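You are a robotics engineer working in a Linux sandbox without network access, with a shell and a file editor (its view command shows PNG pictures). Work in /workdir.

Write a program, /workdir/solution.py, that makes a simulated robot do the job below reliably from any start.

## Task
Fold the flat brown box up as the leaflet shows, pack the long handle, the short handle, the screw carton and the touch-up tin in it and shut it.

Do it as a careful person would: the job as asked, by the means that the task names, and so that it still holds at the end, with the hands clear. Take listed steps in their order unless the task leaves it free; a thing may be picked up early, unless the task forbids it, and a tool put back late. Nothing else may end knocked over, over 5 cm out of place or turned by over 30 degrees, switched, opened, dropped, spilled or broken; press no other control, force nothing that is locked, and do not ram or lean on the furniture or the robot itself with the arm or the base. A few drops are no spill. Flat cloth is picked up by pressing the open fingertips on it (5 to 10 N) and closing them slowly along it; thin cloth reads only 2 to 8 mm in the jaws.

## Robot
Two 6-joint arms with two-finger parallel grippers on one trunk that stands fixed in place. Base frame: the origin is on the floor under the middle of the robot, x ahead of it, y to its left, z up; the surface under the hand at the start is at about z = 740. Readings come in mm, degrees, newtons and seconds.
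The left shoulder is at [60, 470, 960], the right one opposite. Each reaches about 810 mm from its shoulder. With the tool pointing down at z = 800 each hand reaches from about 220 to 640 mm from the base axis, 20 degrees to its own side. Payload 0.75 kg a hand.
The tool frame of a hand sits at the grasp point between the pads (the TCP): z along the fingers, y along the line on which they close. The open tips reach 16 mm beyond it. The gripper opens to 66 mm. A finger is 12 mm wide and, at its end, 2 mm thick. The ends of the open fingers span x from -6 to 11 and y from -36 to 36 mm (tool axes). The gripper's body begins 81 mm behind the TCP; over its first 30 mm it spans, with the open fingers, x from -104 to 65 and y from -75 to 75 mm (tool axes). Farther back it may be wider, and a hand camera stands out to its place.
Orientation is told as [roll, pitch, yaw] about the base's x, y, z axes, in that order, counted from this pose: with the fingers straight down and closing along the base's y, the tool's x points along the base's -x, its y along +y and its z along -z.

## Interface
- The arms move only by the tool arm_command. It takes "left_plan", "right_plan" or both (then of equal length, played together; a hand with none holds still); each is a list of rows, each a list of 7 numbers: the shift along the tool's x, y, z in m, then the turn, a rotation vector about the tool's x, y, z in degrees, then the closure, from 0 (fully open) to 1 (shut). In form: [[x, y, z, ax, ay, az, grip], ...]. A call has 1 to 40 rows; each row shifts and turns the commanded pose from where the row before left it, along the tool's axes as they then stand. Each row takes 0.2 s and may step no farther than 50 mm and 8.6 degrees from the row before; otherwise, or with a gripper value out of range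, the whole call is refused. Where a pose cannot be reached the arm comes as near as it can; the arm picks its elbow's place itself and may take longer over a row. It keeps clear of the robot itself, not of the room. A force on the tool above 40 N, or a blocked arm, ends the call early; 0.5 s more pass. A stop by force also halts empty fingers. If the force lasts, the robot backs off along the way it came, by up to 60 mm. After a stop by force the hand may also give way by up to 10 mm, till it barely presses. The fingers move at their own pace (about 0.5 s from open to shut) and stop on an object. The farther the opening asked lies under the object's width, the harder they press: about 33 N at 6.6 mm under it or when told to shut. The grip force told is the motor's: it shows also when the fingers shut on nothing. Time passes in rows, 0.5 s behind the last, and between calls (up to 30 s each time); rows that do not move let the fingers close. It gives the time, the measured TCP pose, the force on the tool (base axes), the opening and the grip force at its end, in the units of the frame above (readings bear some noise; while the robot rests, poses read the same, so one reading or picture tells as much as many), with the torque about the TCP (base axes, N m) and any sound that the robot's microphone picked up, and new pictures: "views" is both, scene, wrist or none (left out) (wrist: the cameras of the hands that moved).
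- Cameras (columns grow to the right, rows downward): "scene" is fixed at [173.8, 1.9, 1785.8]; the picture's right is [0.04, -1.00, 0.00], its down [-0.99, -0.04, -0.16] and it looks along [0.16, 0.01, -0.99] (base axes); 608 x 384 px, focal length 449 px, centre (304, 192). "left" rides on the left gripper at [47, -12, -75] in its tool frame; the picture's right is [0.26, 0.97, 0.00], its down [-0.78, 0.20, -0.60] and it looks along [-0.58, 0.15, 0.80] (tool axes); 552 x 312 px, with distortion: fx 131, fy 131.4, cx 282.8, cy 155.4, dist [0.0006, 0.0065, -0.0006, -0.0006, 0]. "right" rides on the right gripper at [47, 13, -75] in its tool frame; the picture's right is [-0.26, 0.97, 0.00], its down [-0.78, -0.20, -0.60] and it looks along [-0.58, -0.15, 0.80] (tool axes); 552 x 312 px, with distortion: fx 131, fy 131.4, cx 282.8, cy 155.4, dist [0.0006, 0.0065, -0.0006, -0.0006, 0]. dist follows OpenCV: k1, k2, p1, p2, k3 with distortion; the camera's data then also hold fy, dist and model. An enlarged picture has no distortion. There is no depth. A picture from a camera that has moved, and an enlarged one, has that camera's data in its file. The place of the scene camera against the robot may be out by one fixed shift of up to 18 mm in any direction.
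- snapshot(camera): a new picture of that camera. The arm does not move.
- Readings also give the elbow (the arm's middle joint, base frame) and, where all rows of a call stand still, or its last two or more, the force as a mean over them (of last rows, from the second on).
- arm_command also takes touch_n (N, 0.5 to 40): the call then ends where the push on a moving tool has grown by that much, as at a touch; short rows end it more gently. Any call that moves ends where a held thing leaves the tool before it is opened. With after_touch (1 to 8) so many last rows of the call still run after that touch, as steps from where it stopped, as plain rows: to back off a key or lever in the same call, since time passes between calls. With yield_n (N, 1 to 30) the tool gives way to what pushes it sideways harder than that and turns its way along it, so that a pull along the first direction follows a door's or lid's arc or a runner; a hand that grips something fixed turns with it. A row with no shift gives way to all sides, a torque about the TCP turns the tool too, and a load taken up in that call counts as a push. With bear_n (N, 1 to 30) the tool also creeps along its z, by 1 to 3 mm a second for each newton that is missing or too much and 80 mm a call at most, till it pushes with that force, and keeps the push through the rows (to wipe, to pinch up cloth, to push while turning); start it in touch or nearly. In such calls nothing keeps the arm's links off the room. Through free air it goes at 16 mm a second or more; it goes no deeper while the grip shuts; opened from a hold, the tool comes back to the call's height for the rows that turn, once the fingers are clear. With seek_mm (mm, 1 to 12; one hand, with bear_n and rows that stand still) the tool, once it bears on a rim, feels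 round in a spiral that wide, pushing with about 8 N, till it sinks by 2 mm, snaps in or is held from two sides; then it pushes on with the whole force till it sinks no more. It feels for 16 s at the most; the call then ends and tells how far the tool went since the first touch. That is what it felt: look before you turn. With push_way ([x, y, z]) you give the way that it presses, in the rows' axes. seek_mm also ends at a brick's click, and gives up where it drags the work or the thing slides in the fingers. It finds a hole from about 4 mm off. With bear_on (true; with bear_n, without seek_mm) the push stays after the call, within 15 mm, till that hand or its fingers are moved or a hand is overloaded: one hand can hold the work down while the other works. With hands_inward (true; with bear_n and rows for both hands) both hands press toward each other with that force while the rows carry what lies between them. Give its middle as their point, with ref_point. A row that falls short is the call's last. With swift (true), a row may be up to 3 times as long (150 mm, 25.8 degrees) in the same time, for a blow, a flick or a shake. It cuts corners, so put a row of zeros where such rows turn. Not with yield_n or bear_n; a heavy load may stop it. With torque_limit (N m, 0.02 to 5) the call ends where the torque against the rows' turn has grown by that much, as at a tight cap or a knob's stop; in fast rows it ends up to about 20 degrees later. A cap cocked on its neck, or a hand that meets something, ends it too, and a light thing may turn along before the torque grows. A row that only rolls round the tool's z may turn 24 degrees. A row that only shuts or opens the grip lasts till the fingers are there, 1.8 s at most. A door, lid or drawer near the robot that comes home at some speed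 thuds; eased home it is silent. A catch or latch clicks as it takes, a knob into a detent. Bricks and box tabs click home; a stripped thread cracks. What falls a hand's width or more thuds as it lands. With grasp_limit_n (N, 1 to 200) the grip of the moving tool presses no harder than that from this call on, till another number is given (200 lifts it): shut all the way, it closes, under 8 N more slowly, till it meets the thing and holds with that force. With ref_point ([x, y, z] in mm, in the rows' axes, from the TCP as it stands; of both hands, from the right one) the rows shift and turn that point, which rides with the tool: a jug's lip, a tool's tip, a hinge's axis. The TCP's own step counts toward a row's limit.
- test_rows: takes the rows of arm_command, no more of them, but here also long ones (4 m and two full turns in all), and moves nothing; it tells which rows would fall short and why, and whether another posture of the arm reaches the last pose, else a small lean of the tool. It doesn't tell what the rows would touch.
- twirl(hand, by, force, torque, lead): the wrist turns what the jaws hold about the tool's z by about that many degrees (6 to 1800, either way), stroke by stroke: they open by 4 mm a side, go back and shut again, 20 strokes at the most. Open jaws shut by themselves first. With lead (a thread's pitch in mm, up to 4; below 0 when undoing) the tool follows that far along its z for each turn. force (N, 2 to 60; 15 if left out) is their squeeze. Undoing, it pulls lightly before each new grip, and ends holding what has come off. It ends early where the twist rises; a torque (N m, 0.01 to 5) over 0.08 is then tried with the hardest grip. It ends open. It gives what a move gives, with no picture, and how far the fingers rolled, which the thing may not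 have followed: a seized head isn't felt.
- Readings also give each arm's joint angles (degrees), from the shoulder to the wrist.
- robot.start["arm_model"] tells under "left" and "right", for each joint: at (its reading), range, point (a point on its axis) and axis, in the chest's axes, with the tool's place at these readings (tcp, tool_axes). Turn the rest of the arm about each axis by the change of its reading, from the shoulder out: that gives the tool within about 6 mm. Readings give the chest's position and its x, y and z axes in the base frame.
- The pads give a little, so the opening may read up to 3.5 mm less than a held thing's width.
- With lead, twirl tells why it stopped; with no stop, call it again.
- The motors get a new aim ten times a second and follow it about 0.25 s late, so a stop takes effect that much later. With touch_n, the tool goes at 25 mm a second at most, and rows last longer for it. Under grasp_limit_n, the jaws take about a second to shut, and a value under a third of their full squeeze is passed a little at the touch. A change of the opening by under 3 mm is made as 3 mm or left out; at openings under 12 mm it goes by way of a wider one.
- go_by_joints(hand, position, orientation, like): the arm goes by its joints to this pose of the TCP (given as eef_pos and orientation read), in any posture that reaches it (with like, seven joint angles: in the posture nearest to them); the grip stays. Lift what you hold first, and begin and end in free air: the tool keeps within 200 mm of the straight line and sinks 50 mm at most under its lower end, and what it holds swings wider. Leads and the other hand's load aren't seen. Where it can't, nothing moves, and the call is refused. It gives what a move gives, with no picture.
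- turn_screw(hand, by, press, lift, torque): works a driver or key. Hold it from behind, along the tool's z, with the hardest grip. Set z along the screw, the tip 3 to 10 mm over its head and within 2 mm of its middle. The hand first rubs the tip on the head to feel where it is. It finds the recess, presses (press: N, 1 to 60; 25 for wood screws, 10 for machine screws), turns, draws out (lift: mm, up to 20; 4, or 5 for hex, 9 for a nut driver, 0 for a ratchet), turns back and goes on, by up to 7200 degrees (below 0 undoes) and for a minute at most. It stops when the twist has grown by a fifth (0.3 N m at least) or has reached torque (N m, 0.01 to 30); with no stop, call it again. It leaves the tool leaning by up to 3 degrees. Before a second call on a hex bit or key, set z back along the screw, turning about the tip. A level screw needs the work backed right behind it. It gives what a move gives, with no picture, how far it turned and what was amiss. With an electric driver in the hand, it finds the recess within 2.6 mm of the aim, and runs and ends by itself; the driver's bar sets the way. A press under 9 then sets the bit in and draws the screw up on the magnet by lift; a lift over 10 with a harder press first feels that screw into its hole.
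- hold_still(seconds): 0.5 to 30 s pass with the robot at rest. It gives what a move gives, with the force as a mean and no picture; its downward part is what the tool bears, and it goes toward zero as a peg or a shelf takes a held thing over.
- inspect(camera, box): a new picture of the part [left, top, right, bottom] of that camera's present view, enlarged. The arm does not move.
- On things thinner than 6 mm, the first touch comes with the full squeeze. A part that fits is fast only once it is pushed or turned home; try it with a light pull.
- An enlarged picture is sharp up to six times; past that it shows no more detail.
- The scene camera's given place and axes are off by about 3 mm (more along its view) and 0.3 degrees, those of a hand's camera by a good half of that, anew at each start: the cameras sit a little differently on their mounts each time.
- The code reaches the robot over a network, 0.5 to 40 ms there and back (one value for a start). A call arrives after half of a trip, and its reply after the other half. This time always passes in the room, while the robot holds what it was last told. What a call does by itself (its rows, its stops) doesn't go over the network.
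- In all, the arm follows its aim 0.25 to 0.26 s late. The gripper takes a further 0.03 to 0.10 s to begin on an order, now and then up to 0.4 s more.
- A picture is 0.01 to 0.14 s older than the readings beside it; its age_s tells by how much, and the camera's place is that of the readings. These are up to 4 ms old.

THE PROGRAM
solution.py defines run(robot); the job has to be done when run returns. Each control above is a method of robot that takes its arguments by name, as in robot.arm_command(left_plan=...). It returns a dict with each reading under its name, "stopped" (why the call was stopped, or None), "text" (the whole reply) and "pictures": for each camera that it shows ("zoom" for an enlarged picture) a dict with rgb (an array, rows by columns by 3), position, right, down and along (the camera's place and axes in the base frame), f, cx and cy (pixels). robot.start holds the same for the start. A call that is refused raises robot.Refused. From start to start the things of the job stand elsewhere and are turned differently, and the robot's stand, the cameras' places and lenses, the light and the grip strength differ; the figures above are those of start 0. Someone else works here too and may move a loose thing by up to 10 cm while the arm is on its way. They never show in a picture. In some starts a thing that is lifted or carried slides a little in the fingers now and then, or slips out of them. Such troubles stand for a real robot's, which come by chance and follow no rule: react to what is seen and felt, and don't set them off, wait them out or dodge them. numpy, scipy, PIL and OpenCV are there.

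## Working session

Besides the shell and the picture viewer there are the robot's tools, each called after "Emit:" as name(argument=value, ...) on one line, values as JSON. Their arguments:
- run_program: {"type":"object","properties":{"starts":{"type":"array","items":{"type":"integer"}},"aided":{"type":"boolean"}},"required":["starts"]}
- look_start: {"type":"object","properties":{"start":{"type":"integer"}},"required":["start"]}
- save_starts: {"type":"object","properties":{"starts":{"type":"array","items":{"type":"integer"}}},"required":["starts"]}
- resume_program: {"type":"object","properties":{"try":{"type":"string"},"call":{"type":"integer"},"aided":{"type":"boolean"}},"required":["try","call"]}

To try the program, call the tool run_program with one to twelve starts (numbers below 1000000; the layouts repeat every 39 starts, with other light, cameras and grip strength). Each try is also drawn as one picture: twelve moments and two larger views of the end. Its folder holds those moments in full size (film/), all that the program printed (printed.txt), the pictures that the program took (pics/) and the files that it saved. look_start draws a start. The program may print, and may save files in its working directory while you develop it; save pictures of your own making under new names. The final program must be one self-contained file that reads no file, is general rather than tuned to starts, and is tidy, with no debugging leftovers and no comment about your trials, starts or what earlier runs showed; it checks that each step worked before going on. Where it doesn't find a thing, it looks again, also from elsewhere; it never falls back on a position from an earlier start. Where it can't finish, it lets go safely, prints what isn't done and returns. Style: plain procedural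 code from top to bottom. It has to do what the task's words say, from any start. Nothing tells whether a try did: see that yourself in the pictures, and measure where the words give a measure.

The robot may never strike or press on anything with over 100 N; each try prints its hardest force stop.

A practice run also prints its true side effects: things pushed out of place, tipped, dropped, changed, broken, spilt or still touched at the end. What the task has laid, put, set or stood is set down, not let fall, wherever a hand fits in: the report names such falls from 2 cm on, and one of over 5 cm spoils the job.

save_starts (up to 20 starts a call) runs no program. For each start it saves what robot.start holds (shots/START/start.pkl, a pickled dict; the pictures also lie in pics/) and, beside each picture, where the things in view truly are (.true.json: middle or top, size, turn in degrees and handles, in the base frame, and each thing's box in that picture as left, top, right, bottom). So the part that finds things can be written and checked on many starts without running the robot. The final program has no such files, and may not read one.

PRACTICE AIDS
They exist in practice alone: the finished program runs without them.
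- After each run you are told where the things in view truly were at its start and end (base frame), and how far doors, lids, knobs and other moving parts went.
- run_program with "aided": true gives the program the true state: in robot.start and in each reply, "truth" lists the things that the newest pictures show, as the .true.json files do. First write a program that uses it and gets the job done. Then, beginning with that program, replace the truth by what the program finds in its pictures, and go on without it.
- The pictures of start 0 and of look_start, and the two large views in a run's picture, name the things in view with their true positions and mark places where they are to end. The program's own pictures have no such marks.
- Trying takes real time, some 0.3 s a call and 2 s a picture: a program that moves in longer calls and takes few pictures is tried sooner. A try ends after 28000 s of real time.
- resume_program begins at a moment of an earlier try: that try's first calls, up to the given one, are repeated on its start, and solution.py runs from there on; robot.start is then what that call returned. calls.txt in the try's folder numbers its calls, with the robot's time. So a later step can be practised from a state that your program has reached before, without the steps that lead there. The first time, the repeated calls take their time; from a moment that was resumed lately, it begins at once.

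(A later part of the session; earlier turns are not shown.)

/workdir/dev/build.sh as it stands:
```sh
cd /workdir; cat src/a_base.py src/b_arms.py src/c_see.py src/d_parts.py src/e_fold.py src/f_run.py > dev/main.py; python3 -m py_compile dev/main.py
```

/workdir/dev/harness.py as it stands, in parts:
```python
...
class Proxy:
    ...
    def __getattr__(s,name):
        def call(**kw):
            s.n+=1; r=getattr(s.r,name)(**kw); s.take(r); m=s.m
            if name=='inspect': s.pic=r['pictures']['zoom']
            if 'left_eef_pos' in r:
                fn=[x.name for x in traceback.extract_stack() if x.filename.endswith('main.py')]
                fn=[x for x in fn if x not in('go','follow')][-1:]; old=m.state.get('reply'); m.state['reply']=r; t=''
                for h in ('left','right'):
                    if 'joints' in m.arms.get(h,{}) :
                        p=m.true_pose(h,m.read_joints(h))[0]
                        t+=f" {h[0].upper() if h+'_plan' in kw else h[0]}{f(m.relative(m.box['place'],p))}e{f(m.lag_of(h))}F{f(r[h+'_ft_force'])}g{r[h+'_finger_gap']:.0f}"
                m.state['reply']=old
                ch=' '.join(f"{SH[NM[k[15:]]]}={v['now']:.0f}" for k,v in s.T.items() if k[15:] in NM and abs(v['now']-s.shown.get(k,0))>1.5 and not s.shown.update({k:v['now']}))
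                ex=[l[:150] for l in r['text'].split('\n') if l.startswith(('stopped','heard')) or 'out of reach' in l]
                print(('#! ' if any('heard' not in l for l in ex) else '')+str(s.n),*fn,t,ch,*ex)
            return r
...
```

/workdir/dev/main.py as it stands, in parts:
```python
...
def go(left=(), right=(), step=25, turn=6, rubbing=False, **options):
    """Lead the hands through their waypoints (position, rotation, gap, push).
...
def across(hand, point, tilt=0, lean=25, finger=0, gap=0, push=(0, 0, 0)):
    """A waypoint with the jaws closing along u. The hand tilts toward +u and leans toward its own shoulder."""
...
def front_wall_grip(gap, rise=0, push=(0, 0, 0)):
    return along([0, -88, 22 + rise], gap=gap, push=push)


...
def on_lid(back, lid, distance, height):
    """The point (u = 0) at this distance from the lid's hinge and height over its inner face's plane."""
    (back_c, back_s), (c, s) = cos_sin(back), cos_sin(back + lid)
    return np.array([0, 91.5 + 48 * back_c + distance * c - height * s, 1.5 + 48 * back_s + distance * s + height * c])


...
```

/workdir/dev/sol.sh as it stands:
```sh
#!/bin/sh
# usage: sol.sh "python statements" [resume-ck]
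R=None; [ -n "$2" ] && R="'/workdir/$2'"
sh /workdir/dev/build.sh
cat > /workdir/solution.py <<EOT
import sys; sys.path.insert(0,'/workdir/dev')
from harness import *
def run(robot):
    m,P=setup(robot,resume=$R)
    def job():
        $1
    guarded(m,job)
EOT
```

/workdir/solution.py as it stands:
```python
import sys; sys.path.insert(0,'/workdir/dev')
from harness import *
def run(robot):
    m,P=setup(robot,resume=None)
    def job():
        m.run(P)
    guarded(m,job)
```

Emit:
run_program(starts=[3,0], aided=true)

```text
start 3: the program ran to its end; ended at 783 s after 321 calls; force stops 0; side effects: none; picture: runs/059_start3/film.png
truly, at the start (base frame, mm): flat brown box middle [390.0, 8.0, 741.0], turned -2.0 degrees; long handle middle [390.0, -291.0, 748.0], turned 86.0 degrees; flat brown box inside top [390.0, 10.0, 743.0], turned -2.0 degrees; short handle middle [464.0, -269.0, 748.0], turned -97.0 degrees; screw carton middle [571.0, -197.0, 750.0], turned -23.0 degrees; touch-up tin middle [543.0, -325.0, 751.0], turned 74.0 degrees; flat brown box left side middle [264.0, 12.0, 741.0], turned to 0.0 degrees (shut 90.0, open 0.0); flat brown box left front ear middle [260.0, -105.0, 741.0], turned to -0.0 degrees (shut 90.0, open 0.0); flat brown box left back ear middle [268.0, 127.0, 741.0], turned to 0.0 degrees (shut 90.0, open 0.0); flat brown box front wall middle [386.0, -108.0, 741.0], turned to -0.0 degrees (shut 90.0, open 0.0); flat brown box wall top middle [385.0, -135.0, 741.0], turned to -0.0 degrees (shut 90.0, open 0.0); flat brown box back wall middle [393.0, 124.0, 741.0], turned to -0.0 degrees (shut 90.0, open 0.0); flat brown box inner wall middle [384.0, -162.0, 741.0], turned to 0.0 degrees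 (shut 90.0, open 0.0); flat brown box right side middle [515.0, 4.0, 741.0], turned to 0.0 degrees (shut 90.0, open 0.0); flat brown box left lid wing middle [281.0, 241.0, 741.0], turned to 0.0 degrees (shut 90.0, open 0.0); flat brown box right front ear middle [511.0, -113.0, 741.0], turned to -0.0 degrees (shut 90.0, open 0.0)
truly, at the end (base frame, mm): flat brown box middle [397.0, -53.0, 741.0], turned 0.0 degrees; long handle middle [391.0, -2.0, 751.0], turned 180.0 degrees; flat brown box inside top [397.0, -52.0, 743.0], turned 0.0 degrees; short handle middle [356.0, -48.0, 751.0], turned 5.0 degrees; screw carton middle [385.0, -97.0, 753.0], turned 2.0 degrees; touch-up tin middle [450.0, -51.0, 754.0], turned 64.0 degrees; flat brown box lid flap middle [396.0, 247.0, 834.0], turned to 70.1 degrees (shut 90.0, open 0.0); flat brown box lid middle [396.0, 165.0, 786.0], turned to -1.0 degrees (shut 90.0, open 0.0); flat brown box left lid wing middle [300.0, 162.0, 805.0], turned to 93.2 degrees (shut 90.0, open 0.0); flat brown box right lid wing middle [490.0, 163.0, 805.0], turned to 97.8 degrees (shut 90.0, open 0.0); flat brown box wall top middle [397.0, -142.0, 790.0], turned to 84.5 degrees (shut 90.0, open 0.0); flat brown box front wall middle [397.0, -145.0, 766.0], turned to 89.4 degrees (shut 90.0, open 0.0); flat brown box inner wall middle [397.0, -138.0, 767.0], turned to 94.6 degrees (shut 90.0, open 0.0); flat brown box back wall middle [396.0, 61.0, 750.0], turned to 19.9 degrees (shut 90.0, open 0.0); flat brown box left back ear middle [322.0, 37.0, 765.0], turned to 86.2 degrees (shut 90.0, open 0.0); flat brown box right back ear middle [472.0, 40.0, 766.0], turned to 80.5 degrees (shut 90.0, open 0.0)
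truly, parts that move: flat brown box left side turns from 90 (shut) to 0 (open) degrees: 0 at the start, 0 to 148.7 on the way, 90 at the end; flat brown box left front ear turns from 90 (shut) to 0 (open) degrees: -0 at the start, -28.1 to 156.8 on the way, 89.6 at the end; flat brown box left back ear turns from 90 (shut) to 0 (open) degrees: 0 at the start, -28.2 to 157.1 on the way, 86.2 at the end; flat brown box front wall turns from 90 (shut) to 0 (open) degrees: -0 at the start, -0 to 92.4 on the way, 89.4 at the end; flat brown box wall top turns from 90 (shut) to 0 (open) degrees: -0 at the start, -0 to 85.9 on the way, 84.5 at the end; flat brown box back wall turns from 90 (shut) to 0 (open) degrees: -0 at the start, -7.6 to 19.9 on the way, 19.9 at the end; flat brown box inner wall turns from 90 (shut) to 0 (open) degrees: 0 at the start, 0 to 110.2 on the way, 94.6 at the end; flat brown box right side turns from 90 (shut) to 0 (open) degrees: 0 at the start, -0.1 to 145.7 on the way, 89 at the end

start 0: the program ran to its end; ended at 822 s after 354 calls; force stops 1, the hardest at 40 N; side effects: none; picture: runs/059_start0/film.png
truly, at the start (base frame, mm): flat brown box middle [444.0, 77.0, 741.0], turned -7.0 degrees; long handle middle [564.0, -198.0, 748.0], turned 90.0 degrees; flat brown box inside top [444.0, 79.0, 743.0], turned -7.0 degrees; short handle middle [334.0, -157.0, 748.0], turned -140.0 degrees; screw carton middle [468.0, -229.0, 750.0], turned 77.0 degrees; touch-up tin middle [293.0, -296.0, 751.0], turned 133.0 degrees; flat brown box left side middle [319.0, 93.0, 741.0], turned to 0.0 degrees (shut 90.0, open 0.0); flat brown box left front ear middle [304.0, -23.0, 741.0], turned to 0.0 degrees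 (shut 90.0, open 0.0); flat brown box front wall middle [429.0, -38.0, 742.0], turned to 0.0 degrees (shut 90.0, open 0.0); flat brown box wall top middle [426.0, -65.0, 742.0], turned to 0.0 degrees (shut 90.0, open 0.0); flat brown box inner wall middle [422.0, -91.0, 742.0], turned to 0.0 degrees (shut 90.0, open 0.0); flat brown box left back ear middle [334.0, 207.0, 741.0], turned to 0.0 degrees (shut 90.0, open 0.0); flat brown box back wall middle [458.0, 192.0, 741.0], turned to 0.0 degrees (shut 90.0, open 0.0); flat brown box right side middle [568.0, 62.0, 741.0], turned to 0.0 degrees (shut 90.0, open 0.0); flat brown box right front ear middle [553.0, -55.0, 742.0], turned to -0.0 degrees (shut 90.0, open 0.0); flat brown box right back ear middle [583.0, 176.0, 741.0], turned to 0.0 degrees (shut 90.0, open 0.0)
truly, at the end (base frame, mm): flat brown box middle [410.0, -50.0, 741.0], turned -3.0 degrees; long handle middle [409.0, -6.0, 751.0], turned 177.0 degrees; flat brown box inside top [410.0, -48.0, 743.0], turned -3.0 degrees; short handle middle [372.0, -44.0, 751.0], turned -2.0 degrees; screw carton middle [394.0, -92.0, 753.0], turned 177.0 degrees; touch-up tin middle [464.0, -55.0, 754.0], turned 117.0 degrees; flat brown box lid flap middle [422.0, 161.0, 918.0], turned to 67.4 degrees (shut 90.0, open 0.0); flat brown box lid middle [421.0, 131.0, 827.0], turned to 48.4 degrees (shut 90.0, open 0.0); flat brown box left lid wing middle [326.0, 122.0, 839.0], turned to 98.5 degrees (shut 90.0, open 0.0); flat brown box right lid wing middle [514.0, 111.0, 839.0], turned to 97.9 degrees (shut 90.0, open 0.0); flat brown box wall top middle [404.0, -138.0, 790.0], turned to 85.9 degrees (shut 90.0, open 0.0); flat brown box front wall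 middle [404.0, -142.0, 766.0], turned to 89.4 degrees (shut 90.0, open 0.0); flat brown box inner wall middle [404.0, -134.0, 766.0], turned to 93.3 degrees (shut 90.0, open 0.0); flat brown box back wall middle [417.0, 65.0, 747.0], turned to 12.2 degrees (shut 90.0, open 0.0); flat brown box left back ear middle [341.0, 44.0, 765.0], turned to 86.5 degrees (shut 90.0, open 0.0); flat brown box right back ear middle [489.0, 36.0, 765.0], turned to 85.7 degrees (shut 90.0, open 0.0)
truly, parts that move: flat brown box left side turns from 90 (shut) to 0 (open) degrees: 0 at the start, 0 to 148 on the way, 91.6 at the end; flat brown box left front ear turns from 90 (shut) to 0 (open) degrees: 0 at the start, -26.8 to 156.9 on the way, 89.6 at the end; flat brown box front wall turns from 90 (shut) to 0 (open) degrees: 0 at the start, 0 to 90.6 on the way, 89.4 at the end; flat brown box wall top turns from 90 (shut) to 0 (open) degrees: 0 at the start, 0 to 98.1 on the way, 85.9 at the end; flat brown box inner wall turns from 90 (shut) to 0 (open) degrees: 0 at the start, 0 to 110.1 on the way, 93.3 at the end; flat brown box left back ear turns from 90 (shut) to 0 (open) degrees: 0 at the start, -27.1 to 159.6 on the way, 86.5 at the end; flat brown box back wall turns from 90 (shut) to 0 (open) degrees: 0 at the start, -11 to 16.5 on the way, 12.2 at the end; flat brown box right side turns from 90 (shut) to 0 (open) degrees: 0 at the start, -0.3 to 159.8 on the way, 91.6 at the end
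```

```bash
cd /workdir; grep '^#' runs/059_start3/out.txt | tail -n +7; echo; grep '^#' runs/059_start0/out.txt | tail -n +9
```

```text
# 62 look_at_box 1s [405.3 28.7 -0.5] err[5.0 -3.9 -0.3]  sure 0.99
# 70 look_at_box 1s [406.8 30.2 -0.7] err[5.2 -3.4 -0.4] nS11/15 sure 1.00
# 84 look_at_box 1s [409.8 34.9 -2.6] err[0.7 -3.6 -0.8] nS84/70 nfe-10/0 nbe-11/0 sure 1.00
# 92 look_at_box 1s [412.0 36.7 -2.6] err[4.1 -1.1 -0.5] nS84/64 fS25/26 nfe-10/0 nbe-11/0 sure 0.90
# 106 look_at_box 1s [415.8 37.2 -2.3] err[4.9 -2.1 -0.0] nS84/62 fS83/77 nfe-10/0 ffe-7/0 nbe-11/0 fbe-7/0 sure 0.96
# 115 look_at_box 1s [415.5 37.2 -2.4] err[5.2 -1.9 -0.1] nS76/59 nfe86/88 ffe-7/0 nbe-11/0 fbe-7/0 sure 0.96
# 124 look_at_box 1s [415.5 37.4 -2.3] err[4.6 -1.6 -0.2] nS76/59 fS71/67 ffe81/88 nbe-10/0 fbe-7/0 sure 0.97
# 133 look_at_box 1s [415.3 36.4 -2.3] err[4.7 -2.2 -0.2] nS76/59 ffe81/88 nbe86/95 fbe-7/0 sure 0.97
# 142 look_at_box 1s [415.3 36.9 -2.3] err[4.7 -1.8 -0.2] nS76/59 ffe81/88 nbe86/98 fbe80/89 sure 0.96
# 149 look_at_box 1s [415.5 37.2 -2.3] err[4.2 -2.2 -0.2] nS84/86 ffe81/88 nbe86/98 fbe80/91 sure 0.97
# 156 look_at_box 1s [414.8 37.2 -2.1] err[4.4 -2.8 -0.1] fS84/83 nbe86/98 fbe80/93 sure 0.99
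# 164 look_at_box 1s [414.5 37.4 -1.9] err[4.4 -2.8 -0.1] F18/20 nbe84/98 fbe80/92 sure 0.97
#! 172 roll_front  L[-18 45 20]e[-0 1 -1]F[2 -2 4]g0 R[47 -88 25]e[-1 1 1]F[-2 -3 -0]g11 F=90 T=69 I=109 stopped in row 6 (right hand): the held thing left the tool; the commanded pose is now the measured one
# 186 look_at_box 1s [417.5 37.9 -1.3] err[4.2 -2.3 -0.1] nS89/88 fS89/91 F90/83 T81/80 I98/100 nfe90/80 ffe90/80 nbe84/98 fbe80/96 sure 0.99
# 192 look_at_box 1s [399.2 -47.5 -0.4] err[6.2 -2.5 -0.5] F90/83 nfe90/76 ffe90/76 nbe84/98 fbe80/96 sure 0.95
# 200 look_at_box 1s [397.2 -51.0 -0.0] err[5.5 -3.6 -0.2] F90/83 nfe90/76 ffe90/74 nbe84/98 fbe80/96 nW20/21 sure 0.96
# 214 look_at_box 1s [397.2 -52.2 -0.1] err[3.3 -4.6 0.2] nfe90/76 ffe90/76 nbe84/98 fbe80/90 nW98/102 sure 0.94
# 222 look_at_box 1s [397.2 -51.2 -0.1] err[4.6 -4.8 -0.5] nfe90/74 ffe90/76 nbe84/98 fbe80/90 fW20/16 sure 0.92
# 236 look_at_box 1s [398.8 -48.2 0.2] err[4.7 -3.6 -0.3] F90/83 nfe90/76 ffe90/78 nbe84/98 fbe80/89 nW93/99 fW98/98 sure 0.97
# 246 look_at_box 1s [399.8 -49.8 0.2] err[5.2 -4.9 -0.3] P66/64 nfe90/77 ffe90/78 nbe84/98 fbe80/89 sure 0.94
# 253 look_at_box 1s [399.8 -50.5 0.2] err[5.2 -5.6 -0.3] T86/78 I94/100 nfe90/76 ffe90/78 nbe84/98 sure 0.91
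# 258 survey 4s long [395 -293]err[5 -2 -1] short[469 -273]err[5 -4 0] screw[572 -204]err[1 -8 -1] touch[547 -329]err[4 -4 0]
# 262 look_at_part 1s long [394 -295]err[4 -4 -1]
# 272 look_at_part 2s short[469 -273]err[5 -4 0]
# 281 look_at_part 1s screw[575 -205]err[4 -8 -4]
# 290 look_at_part 0s touch[548 -329]err[5 -4 0]
# 300 look_at_box 1s [399.5 -53.2 0.2] err[5.3 -5.3 -0.2] T86/78 I94/100 nfe90/76 ffe90/78 nbe84/98 sure 0.97
# 321 look_at_box 2s [402.5 -55.8 -0.1] err[5.8 -2.8 -0.3] B20/305 L-1/93 P70/0 nfe90/74 ffe90/75 nbe86/98 fbe80/64 nW93/81 sure 0.80
#! The box is folded, packed and shut.

# 80 look_at_box 0s [409.1 33.1 -1.4] err[-2.9 -2.1 -0.1]  sure 1.00
# 88 look_at_box 1s [412.8 32.6 -1.5] err[-3.1 -2.3 -0.2] nS11/14 sure 1.00
# 102 look_at_box 1s [416.1 39.1 -4.0] err[-7.4 -2.0 -0.8] nS84/83 nfe-10/0 nbe-10/0 sure 0.96
# 110 look_at_box 1s [417.6 38.1 -4.4] err[-6.0 -1.8 -0.5] fS24/32 nfe-10/0 nbe-10/0 sure 0.97
# 124 look_at_box 1s [426.6 38.1 -4.7] err[-4.2 -2.0 -0.1] fS89/90 nfe-10/0 ffe-36/0 nbe-10/0 fbe-36/0 sure 0.82
# 133 look_at_box 1s [427.1 38.3 -4.4] err[-3.5 -1.6 0.2] nS77/78 nfe86/89 ffe-36/0 nbe-10/0 fbe-36/0 sure 0.83
# 142 look_at_box 1s [426.6 39.3 -5.1] err[-3.6 -1.5 -0.0] fS81/82 ffe86/89 nbe-10/0 fbe-34/0 sure 0.91
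# 151 look_at_box 1s [426.3 39.1 -5.1] err[-3.3 -1.6 0.0] nbe86/88 fbe-34/0 sure 0.94
# 160 look_at_box 1s [428.8 37.6 -7.5] err[-3.5 -1.9 0.1] fS73/76 nfe86/92 fbe78/82 sure 1.00
# 167 look_at_box 1s [428.8 37.1 -7.4] err[-4.4 -2.2 0.1] nS84/88 nfe86/92 sure 1.00
# 174 look_at_box 1s [428.3 38.3 -7.2] err[-3.5 -1.9 0.2] fS89/92 nfe86/92 sure 0.99
# 182 look_at_box 1s [429.1 36.8 -7.3] err[-3.6 -2.3 0.2] F17/18 nfe85/92 sure 1.00
# 201 look_at_box 1s [433.1 34.3 -6.5] err[-3.9 -2.0 0.2] nS90/91 F89/90 T86/80 I93/100 nfe90/92 ffe90/88 sure 1.00
# 207 look_at_box 1s [397.2 -48.5 -0.3] err[-2.3 -2.2 -0.2] I93/100 sure 1.00
# 215 look_at_box 1s [398.8 -50.5 0.1] err[-1.7 -1.5 0.2] I93/100 fbe77/87 nW18/23 sure 0.99
# 229 look_at_box 1s [398.0 -49.8 -0.9] err[-2.0 -1.4 -0.1] T86/79 I93/100 fbe77/88 nW99/102 sure 0.99
# 237 look_at_box 1s [401.8 -50.0 -0.6] err[-1.9 -1.6 -0.2] T86/79 I93/100 fbe77/88 fW21/19 sure 0.99
# 251 look_at_box 1s [405.5 -51.0 -2.3] err[-3.7 -1.8 -0.0] T86/78 I93/100 fbe77/88 nW92/94 fW98/102 sure 0.99
# 261 look_at_box 1s [408.0 -52.0 -2.7] err[-4.1 -2.6 -0.0] T85/78 P67/67 fbe77/85 sure 0.99
# 268 look_at_box 1s [408.0 -52.0 -2.7] err[-4.1 -2.5 -0.0] T87/78 I92/100 sure 0.99
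# 273 survey 4s long [384 -264]err[-4 0 0] short[375 -350]err[-3 0 1] screw[466 -230]err[-2 -0 -0] touch[290 -296]err[-3 0 0]
# 277 look_at_part 1s long [384 -265]err[-4 -1 0]
# 286 look_at_part 2s short[374 -352]err[-4 -2 0]
# 295 look_at_part 1s screw[470 -231]err[2 -2 0]
# 304 look_at_part 0s touch None
#! Moving the touch-up tin: the touch-up tin is not where it was
# 312 look_at_box 1s [408.0 -53.8 -2.9] err[-3.6 -2.3 -0.1] T87/78 I92/100 sure 0.99
# 317 survey 1s touch[349 -282]err[-3 -0 0]
# 321 look_at_part 0s touch[350 -284]err[-2 -2 0]
# 331 look_at_box 1s [408.0 -53.8 -2.9] err[-3.6 -2.3 -0.1] T87/78 I92/100 sure 0.99
#! 339 raise_lid  L[11 24 169]e[8 -6 65]F[7 -8 -2]g0 r[5 -105 25]e[2 1 0]F[0 0 0]g0 nW=111 P=78 L=102 fW=114 stopped in row 21 (left hand): the force on the tool passed its limit at 40 N (the readings are from after the stop); the commanded pose is now the me
#! shut_lid: stopped in row 21 (left hand): the force on the tool passed its limit at 40 N (the readings are from after the stop); the commanded pose is now the measured one
# 354 look_at_box 1s [407.8 -53.0 -3.8] err[-1.9 -3.3 -0.3] T86/78 I93/100 B12/0 L48/62 P67/56 fbe86/79 nW98/101 sure 0.80
#! Stopped: the lid stays at 62 degrees. Not done: shutting the lid.
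```

```bash
cd /workdir; sed -n '/^30[1-9]/,$p' runs/059_start3/out.txt | cut -c1-200; sed -n '/^33[1-9]/,$p' runs/059_start0/out.txt | cut -c1-200; ls runs/059_start3 runs/059_start3/film; grep -n "def shut" -A32 dev/steps.py
```

```text
301 raise_lid  L[-94 236 40]e[-1 2 3]F[0 0 4]g40 R[1 -88 36]e[-2 -0 -2]F[2 1 8]g8 
302 raise_lid  L[-95 237 38]e[-1 2 1]F[2 2 4]g2 R[1 -88 36]e[-2 0 -2]F[0 1 14]g9 
303 raise_lid  L[-94 115 151]e[-1 3 -3]F[-8 16 -5]g3 r[1 -88 36]e[-2 0 -2]F[-0 0 14]g9 nbe=88 nW=91 L=3
304 raise_lid  L[-94 164 161]e[0 1 3]F[-4 6 -2]g30 r[0 -86 36]e[-3 2 -2]F[-0 -0 13]g9 nbe=86 nW=93 L=-1
305 raise_lid  L[8 299 67]e[5 5 3]F[-3 4 5]g0 r[3 -92 35]e[-0 -4 -3]F[1 -2 15]g9 P=130
306 raise_lid  L[1 107 208]e[-2 2 1]F[-6 6 0]g0 r[3 -92 35]e[-0 -4 -3]F[1 -3 15]g9 
307 raise_lid  l[2 106 209]e[-1 1 2]F[-6 4 1]g0 R[3 -108 24]e[-0 -2 -2]F[-6 -6 4]g0 B=20
308 raise_lid  L[2 32 106]e[-1 1 2]F[-5 6 2]g0 r[4 -107 23]e[1 -1 -2]F[-6 -5 4]g0 
309 tuck_flap  l[3 31 106]e[0 -0 2]F[-4 5 3]g0 R[2 -74 121]e[-1 1 -0]F[2 3 5]g66 
310 tuck_flap  L[2 101 54]e[-1 0 1]F[-8 6 2]g0 r[1 -75 119]e[-2 -0 -2]F[1 1 2]g66 
311 tuck_flap  l[2 101 54]e[-1 0 1]F[-6 5 2]g0 R[2 -78 109]e[-1 1 -1]F[2 1 3]g66 
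312 tuck_flap  L[-4 92 56]e[-7 -9 4]F[-4 4 0]g0 R[-5 -41 106]e[-8 10 2]F[-5 -6 0]g44 
313 tuck_flap  L[3 99 55]e[-0 -2 2]F[1 -0 2]g0 R[0 -57 76]e[-3 1 -3]F[9 8 -4]g44 
314 tuck_flap  L[4 100 54]e[1 -0 2]F[1 -2 2]g0 R[1 -70 73]e[-2 -2 -6]F[-8 -8 0]g66 
315 tuck_flap  L[-1 97 54]e[-4 -3 2]F[-2 3 2]g0 R[-6 -76 43]e[-9 -8 -24]F[0 0 2]g66 
316 tuck_flap  L[2 109 50]e[-1 2 -3]F[8 -7 -6]g0 R[1 -68 81]e[-2 -0 -1]F[-2 -2 -6]g66 
317 tuck_flap  L[3 161 174]e[0 0 -0]F[8 -6 -2]g0 R[1 -67 136]e[-2 0 -1]F[-1 -2 -5]g66 P=70
318 stand_back  L[2 232 238]e[1 1 0]F[8 -5 -1]g66 R[-1 -173 237]e[-0 -0 -1]F[10 4 1]g66 
# 321 look_at_box 2s [402.5 -55.8 -0.1] err[5.8 -2.8 -0.3] B20/305 L-1/93 P70/0 nfe90/74 ffe90/75 nbe86/98 fbe80/64 nW93/81 sure 0.80
#! The box is folded, packed and shut.
332 raise_lid  L[-93 235 36]e[0 1 -1]F[0 1 4]g42 R[2 -88 37]e[-1 0 -1]F[4 3 12]g8 
333 raise_lid  L[-93 234 36]e[-0 0 -1]F[-2 1 2]g8 R[2 -88 37]e[-1 0 -1]F[-2 -2 12]g9 
334 raise_lid  L[-92 114 150]e[2 1 -4]F[-8 17 -5]g3 r[2 -89 36]e[-1 -1 -2]F[1 0 14]g9 F=90 L=46
335 raise_lid  L[-92 162 161]e[1 -1 3]F[-4 6 -2]g30 r[0 -86 35]e[-3 2 -3]F[2 2 11]g9 L=14
336 raise_lid  L[6 295 63]e[3 0 -1]F[-7 1 3]g0 r[0 -86 35]e[-3 2 -3]F[0 2 11]g9 L=17
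337 raise_lid  L[5 106 207]e[2 1 0]F[-7 7 0]g0 r[0 -86 35]e[-3 2 -3]F[-0 2 12]g9 L=76
338 raise_lid  l[5 105 207]e[2 -0 0]F[-5 4 1]g0 R[4 -106 25]e[1 0 0]F[-6 -4 5]g0 
#! 339 raise_lid  L[11 24 169]e[8 -6 65]F[7 -8 -2]g0 r[5 -105 25]e[2 1 0]F[0 0 0]g0 nW=111 P=78 L=102 fW=114 stopped in row 21 (left hand): the force on the tool passed its limit at 40 N (the readings
#! shut_lid: stopped in row 21 (left hand): the force on the tool passed its limit at 40 N (the readings are from after the stop); the commanded pose is now the measured one
340 let_go  L[11 25 169]e[0 0 0]F[6 -8 -2]g0 r[5 -105 25]e[-0 -0 -0]F[-0 0 -1]g0 
341 let_go  l[11 25 169]e[-0 0 0]F[6 -7 -1]g0 R[5 -105 25]e[-0 -0 -0]F[1 -0 -1]g0 
342 let_go  L[11 26 207]e[-0 2 8]F[-1 0 -5]g0 r[5 -105 25]e[-0 -0 -0]F[1 -1 -0]g0 nS=92 P=68 L=75 fW=98
343 let_go  l[11 26 208]e[0 2 9]F[-0 -1 -5]g0 R[4 -107 51]e[-1 -2 -4]F[8 4 -6]g0 
344 let_go  L[12 27 237]e[1 3 8]F[-1 0 -6]g0 r[4 -107 51]e[-1 -2 -4]F[7 3 -6]g0 fbe=86
345 let_go  l[12 27 238]e[1 2 9]F[1 0 -5]g0 R[3 -106 80]e[-2 -1 -5]F[-1 0 -5]g0 
346 let_go  L[10 26 277]e[-1 1 8]F[0 -0 -5]g0 r[3 -106 81]e[-2 -0 -4]F[0 1 -6]g0 
347 let_go  l[10 26 278]e[-1 2 9]F[2 -2 -3]g0 R[4 -106 121]e[-1 -1 -4]F[-0 0 -6]g0 
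348 stand_back  L[-10 232 245]e[1 2 7]F[8 -6 0]g66 R[9 -173 233]e[0 -0 -5]F[-0 1 -6]g66 B=12 nW=98 L=48
349 swing  l[-12 232 235]e[-0 1 -3]F[-1 2 2]g66 r[9 -174 233]e[1 -1 -4]F[0 1 -6]g66 
350 swing  l[-12 232 235]e[-0 1 -3]F[1 -0 2]g66 r[9 -174 233]e[0 -1 -5]F[3 0 2]g66 
351 stand_back  L[-11 232 236]e[1 1 -2]F[3 -2 0]g66 R[10 -173 233]e[1 -1 -5]F[6 1 -0]g66 
# 354 look_at_box 1s [407.8 -53.0 -3.8] err[-1.9 -3.3 -0.3] T86/78 I93/100 B12/0 L48/62 P67/56 fbe86/79 nW98/101 sure 0.80
#! Stopped: the lid stays at 62 degrees. Not done: shutting the lid.
runs/059_start3:
calls.txt
ck106.pkl
ck115.pkl
ck124.pkl
ck133.pkl
ck142.pkl
ck149.pkl
ck156.pkl
ck164.pkl
ck186.pkl
ck192.pkl
ck200.pkl
ck214.pkl
ck222.pkl
ck23.pkl
ck236.pkl
ck246.pkl
ck253.pkl
ck258.pkl
ck28.pkl
ck300.pkl
ck32.pkl
ck321.pkl
ck40.pkl
ck58.pkl
ck62.pkl
ck70.pkl
ck84.pkl
ck92.pkl
data.pkl
film
film.png
out.txt
pics
printed.txt
solution.py

runs/059_start3/film:
00_0s.png
01_39s.png
02_63s.png
03_100s.png
04_126s.png
05_179s.png
06_229s.png
07_327s.png
08_411s.png
09_570s.png
10_671s.png
11_783s.png
238:def shut():
239-    A,B='left','right'; names=('back','lid','flap','wingL','wingR','top')
240-    def G(gap=0,dz=0,F=None,dv=0): return V(B,[0,-88+dv,22+dz],0,0,gap,F)
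241-    def lidpt(b,l,d,h):
242-        (cb,sb),(c,s)=cs(b),cs(b+l); return 91.5+48*cb+d*c-h*s,1.5+48*sb+d*s+h*c
243-    def Wg(t,gap=0,out=0):
244-        return U(A,[-95,*lidpt(t*.75,t*.25,95,18+out)],5,25-t*.7,gap=gap)
245-    go({A:[Wg(0,40,70),Wg(0,40),Wg(0,40)],B:[G(44,60),G(44),G(0)]},step=15)
246-    go({A:[Wg(0)]*6,B:[G(0,0,[0,0,-6])]*6},grasp_limit_n=15); line('grip',*names)
247-    go({A:[Wg(t) for t in [*np.linspace(0,78,14)[1:],*[78]*5]]},step=12); line('up',*names)
248-    go({A:[Wg(t) for t in (65,50,38)]+[Wg(36,30)]*2+[Wg(36,30,60)]},step=12,grasp_limit_n=200); line('rel',*names); zoom(W([0,100,60]),260)
249-    def L(t,h=-1.5,d=148,F=None):
250-        b=np.interp(t,[0,110,168,180],[0,84,84,90]); return V(A,[0,*lidpt(b,t-b,d,h)],np.interp(t,[20,90,180],[76,42,30]),0,0,F)
251-    go({A:[V(A,[0,340,220],30),L(22,-12,230),L(22,-12)]},step=20); line('under',*names)
252-    for a,b in ((25,60),(60,95)):
253-        go({A:[L(t) for t in np.linspace(a,b,6)]},step=10); line(b,*names)
254-    go({B:[G(40),G(40),G(40,40),V(B,[0,-130,70],-25,0,40),V(B,[0,-104,12],-35),V(B,[0,-97,12],-35)]},step=15); line('free',*names); save('lid')
255-    tuck()
256-def tuck():
257-    A,B='left','right'; names=('back','lid','flap','wingL','wingR','top')
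258-    def L(t):
259-        d=np.interp(t,[95,140],[148,85]); b=min(90,t*.8); (cb,sb),(c,s)=cs(b),cs(t)
260-        return V(A,[0,91.5+48*cb+d*c+1.5*s,1.5+48*sb+d*s-1.5*c],np.interp(t,[95,150],[42,50]))
261-    go({A:[L(t) for t in np.linspace(98,150,9)]},step=8); line(150,*names)
262-    def C(al,a,gap,tilt,n=0,P=0,dz=0):
263-        c,s=cs(al); return V(B,[0,91.5-(172.2-a)*c+1.5*s,49.5+(172.2-a)*s+1.5*c+dz],tilt,1,gap,[0,n,-P])
264-    go({B:[V(B,[0,-125,20],-30),V(B,[0,-125,150],-10,0,66),C(32,28,66,-4,dz=22),C(32,28,66,-4,dz=3),C(23,28,66,-4)]},step=12); line('over',*names)
265-    K=lambda dv,z,n=0:V(A,[0,94+dv,z],25,0,0,[0,-n,0])
266-    go({A:[V(A,[0,45,125],45),K(14,90),K(14,38),K(2,38),K(0,38)]},step=12); line('backed',*names)
267-    go({B:[C(18,28,66,-4)]},step=5); line(18,*names)
268-    n=7
269-    insist({B:[C(18,46,44,-4,n)]*2,A:[K(0,38,n)]*2},step=3); line('in',*names)
270-    n=np.clip(n-1.*err(B)[1],2,14)
```

View /workdir/runs/059_start3/film.png

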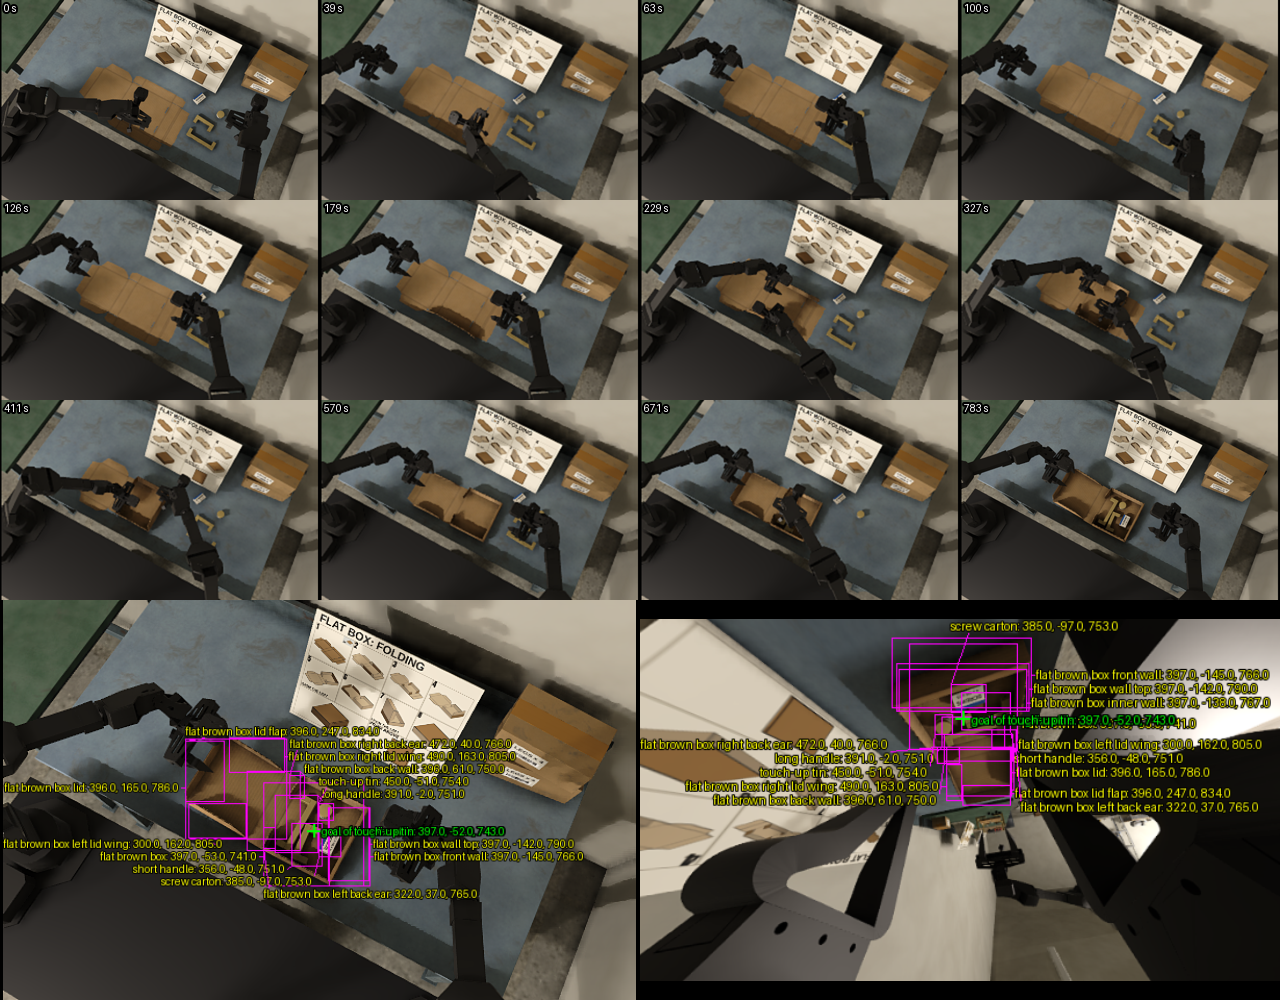

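```bash
cd /workdir && python3 - <<'E'
s=open('dev/harness.py').read()
s=s.replace("s.n+=1; r=getattr(s.r,name)(**kw)","""if name=='arm_command' and s.__dict__.get('film'): kw.setdefault('views',s.film)
            s.n+=1; r=getattr(s.r,name)(**kw)""")
open('dev/harness.py','w').write(s)
E
cat > /tmp/x1.py <<'E'
P.film='both'
globals().update(m.__dict__)
def wing(angle, gap=0, away=0):
    return across('left', on_lid(.75 * angle, .25 * angle, 95, 18 + away) + [-95, 0, 0], 5, 25 - .7 * angle, gap=gap)
go([wing(0, 40, 70), wing(0, 40), wing(0, 40)], [front_wall_grip(44, 60), front_wall_grip(44), front_wall_grip(0)], step=15)
go([wing(0)] * 6, [front_wall_grip(0, push=(0, 0, -6))], grasp_limit_n=15)
for a in (15,30,45,60,78):
    go([wing(a-8),wing(a)], step=12)
    print({k:(v.get('now'),v.get('pivot')) for k,v in P.fresh.items() if 'back wall' in k or k.endswith(' lid')}, P.T['flat brown box'])
E
dev/sol.sh "exec(open('/tmp/x1.py').read(),dict(m=m,P=P))" runs/059_start0/ck331.pkl
```

```text
(no output)
```

Emit:
resume_program(try="059_start0", call=331, aided=true)

```text
start 0: the program ran to its end; ended at 781 s after 7 calls; force stops 0; side effects: order box front is still touched; order box inner is still touched; order box left dust is still touched; picture: runs/060_start0/film.png
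truly, at the start (base frame, mm): flat brown box middle [444.0, 77.0, 741.0], turned -7.0 degrees; long handle middle [564.0, -198.0, 748.0], turned 90.0 degrees; flat brown box inside top [444.0, 79.0, 743.0], turned -7.0 degrees; short handle middle [334.0, -157.0, 748.0], turned -140.0 degrees; screw carton middle [468.0, -229.0, 750.0], turned 77.0 degrees; touch-up tin middle [293.0, -296.0, 751.0], turned 133.0 degrees; flat brown box left side middle [319.0, 93.0, 741.0], turned to 0.0 degrees (shut 90.0, open 0.0); flat brown box left front ear middle [304.0, -23.0, 741.0], turned to 0.0 degrees (shut 90.0, open 0.0); flat brown box front wall middle [429.0, -38.0, 742.0], turned to 0.0 degrees (shut 90.0, open 0.0); flat brown box wall top middle [426.0, -65.0, 742.0], turned to 0.0 degrees (shut 90.0, open 0.0); flat brown box inner wall middle [422.0, -91.0, 742.0], turned to 0.0 degrees (shut 90.0, open 0.0); flat brown box left back ear middle [334.0, 207.0, 741.0], turned to 0.0 degrees (shut 90.0, open 0.0); flat brown box back wall middle [458.0, 192.0, 741.0], turned to 0.0 degrees (shut 90.0, open 0.0); flat brown box right side middle [568.0, 62.0, 741.0], turned to 0.0 degrees (shut 90.0, open 0.0); flat brown box right front ear middle [553.0, -55.0, 742.0], turned to -0.0 degrees (shut 90.0, open 0.0); flat brown box right back ear middle [583.0, 176.0, 741.0], turned to 0.0 degrees (shut 90.0, open 0.0)
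truly, at the end (base frame, mm): flat brown box middle [411.0, -51.0, 744.0], turned -3.0 degrees; long handle middle [411.0, 2.0, 756.0], turned 177.0 degrees; flat brown box inside top [411.0, -49.0, 746.0], turned -3.0 degrees; short handle middle [373.0, -43.0, 754.0], turned 1.0 degrees; screw carton middle [395.0, -94.0, 755.0], turned 177.0 degrees; touch-up tin middle [465.0, -56.0, 757.0], turned 117.0 degrees; flat brown box inner wall middle [406.0, -136.0, 766.0], turned to 93.4 degrees (shut 90.0, open 0.0); flat brown box front wall middle [406.0, -143.0, 766.0], turned to 89.9 degrees (shut 90.0, open 0.0); flat brown box wall top middle [406.0, -140.0, 790.0], turned to 87.2 degrees (shut 90.0, open 0.0); flat brown box left lid wing middle [321.0, 79.0, 879.0], turned to 91.7 degrees (shut 90.0, open 0.0); flat brown box lid middle [419.0, 91.0, 871.0], turned to 18.3 degrees (shut 90.0, open 0.0); flat brown box left back ear middle [341.0, 42.0, 771.0], turned to 87.1 degrees (shut 90.0, open 0.0); flat brown box lid flap middle [419.0, 99.0, 966.0], turned to 66.9 degrees (shut 90.0, open 0.0); flat brown box right side middle [513.0, -57.0, 769.0], turned to 89.0 degrees (shut 90.0, open 0.0); flat brown box left side middle [309.0, -46.0, 769.0], turned to 89.7 degrees (shut 90.0, open 0.0); flat brown box back wall middle [417.0, 54.0, 767.0], turned to 54.0 degrees (shut 90.0, open 0.0)
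truly, parts that move: flat brown box left side turns from 90 (shut) to 0 (open) degrees: 0 at the start, 0 to 148 on the way, 89.7 at the end; flat brown box left front ear turns from 90 (shut) to 0 (open) degrees: 0 at the start, -26.8 to 156.9 on the way, 89.6 at the end; flat brown box front wall turns from 90 (shut) to 0 (open) degrees: 0 at the start, 0 to 90.6 on the way, 89.9 at the end; flat brown box wall top turns from 90 (shut) to 0 (open) degrees: 0 at the start, 0 to 98.1 on the way, 87.2 at the end; flat brown box inner wall turns from 90 (shut) to 0 (open) degrees: 0 at the start, 0 to 110.1 on the way, 93.4 at the end; flat brown box left back ear turns from 90 (shut) to 0 (open) degrees: 0 at the start, -27.1 to 159.6 on the way, 87.1 at the end; flat brown box back wall turns from 90 (shut) to 0 (open) degrees: 0 at the start, -11 to 54 on the way, 54 at the end; flat brown box right side turns from 90 (shut) to 0 (open) degrees: 0 at the start, -0.3 to 159.8 on the way, 89 at the end
```

```bash
cd /workdir; cut -c1-420 runs/060_start0/out.txt; ls runs/060_start0/pics | tail -22
```

```text
332  L[-93 234 37]e[1 0 -1]F[1 0 3]g42 R[3 -87 37]e[-0 1 -1]F[6 5 10]g8 nS=90 nfe=90 F=90 T=87 I=93 nbe=85 fS=90 ffe=90 fbe=77 nW=92 P=67 fW=98
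333  L[-95 234 35]e[-1 0 -2]F[-2 2 3]g3 R[3 -87 37]e[-0 1 -1]F[3 1 15]g9 nW=97
334  L[-95 223 66]e[-1 1 -4]F[-3 1 -9]g2 r[3 -87 37]e[-0 1 -1]F[1 0 15]g9 B=12 L=2
#! {'flat brown box lid': (2.4, [416.0, 87.0, 751.0]), 'flat brown box back wall': (11.5, [414.0, 40.0, 741.0])} {'name': 'flat brown box', 'centre': [410.0, -51.0, 741.0], 'size': [203.0, 183.0, 3.0], 'yaw': -3.0, 'tilt': 0, 'foot_top_z': [740.0, 743.0]}
335  L[-94 203 96]e[-0 1 -4]F[-7 9 -3]g2 r[3 -87 37]e[-0 1 -1]F[0 1 14]g9 B=18 nW=95 L=12
#! {'flat brown box lid': (11.6, [417.0, 86.0, 759.0]), 'flat brown box back wall': (18.5, [415.0, 41.0, 743.0])} {'name': 'flat brown box', 'centre': [410.0, -51.0, 742.0], 'size': [203.0, 183.0, 3.0], 'yaw': -3.0, 'tilt': 1, 'foot_top_z': [740.0, 745.0]}
336  L[-93 187 121]e[1 1 -4]F[-6 8 -4]g2 r[3 -87 37]e[-0 1 -1]F[4 2 17]g9 B=20 L=17
#! {'flat brown box lid': (16.7, [418.0, 84.0, 773.0]), 'flat brown box back wall': (20.5, [416.0, 41.0, 754.0])} {'name': 'flat brown box', 'centre': [411.0, -51.0, 748.0], 'size': [203.0, 183.0, 3.0], 'yaw': -3.0, 'tilt': 4, 'foot_top_z': [740.0, 755.0]}
337  L[-93 156 138]e[1 2 -4]F[-6 13 -5]g2 r[3 -88 36]e[-0 0 -2]F[4 2 16]g9 B=24 nW=93 L=30
#! {'flat brown box lid': (29.5, [418.0, 82.0, 779.0]), 'flat brown box back wall': (24.2, [416.0, 40.0, 756.0])} {'name': 'flat brown box', 'centre': [411.0, -51.0, 749.0], 'size': [203.0, 183.0, 3.0], 'yaw': -3.0, 'tilt': 5, 'foot_top_z': [740.0, 758.0]}
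338  L[-93 113 149]e[1 -0 -5]F[-8 18 -5]g3 r[3 -87 36]e[-0 1 -2]F[4 2 12]g9 nbe=87 B=54 L=18
#! {'flat brown box lid': (18.3, [417.0, 68.0, 787.0]), 'flat brown box back wall': (54.0, [416.0, 41.0, 747.0])} {'name': 'flat brown box', 'centre': [411.0, -51.0, 744.0], 'size': [203.0, 183.0, 3.0], 'yaw': -3.0, 'tilt': 2, 'foot_top_z': [740.0, 749.0]}
385_scene.json
385_scene.png
386_left.json
386_left.png
386_scene.json
386_scene.png
387_left.json
387_left.png
387_scene.json
387_scene.png
388_left.json
388_left.png
388_scene.json
388_scene.png
389_left.json
389_left.png
389_scene.json
389_scene.png
390_left.json
390_left.png
390_scene.json
390_scene.png
```

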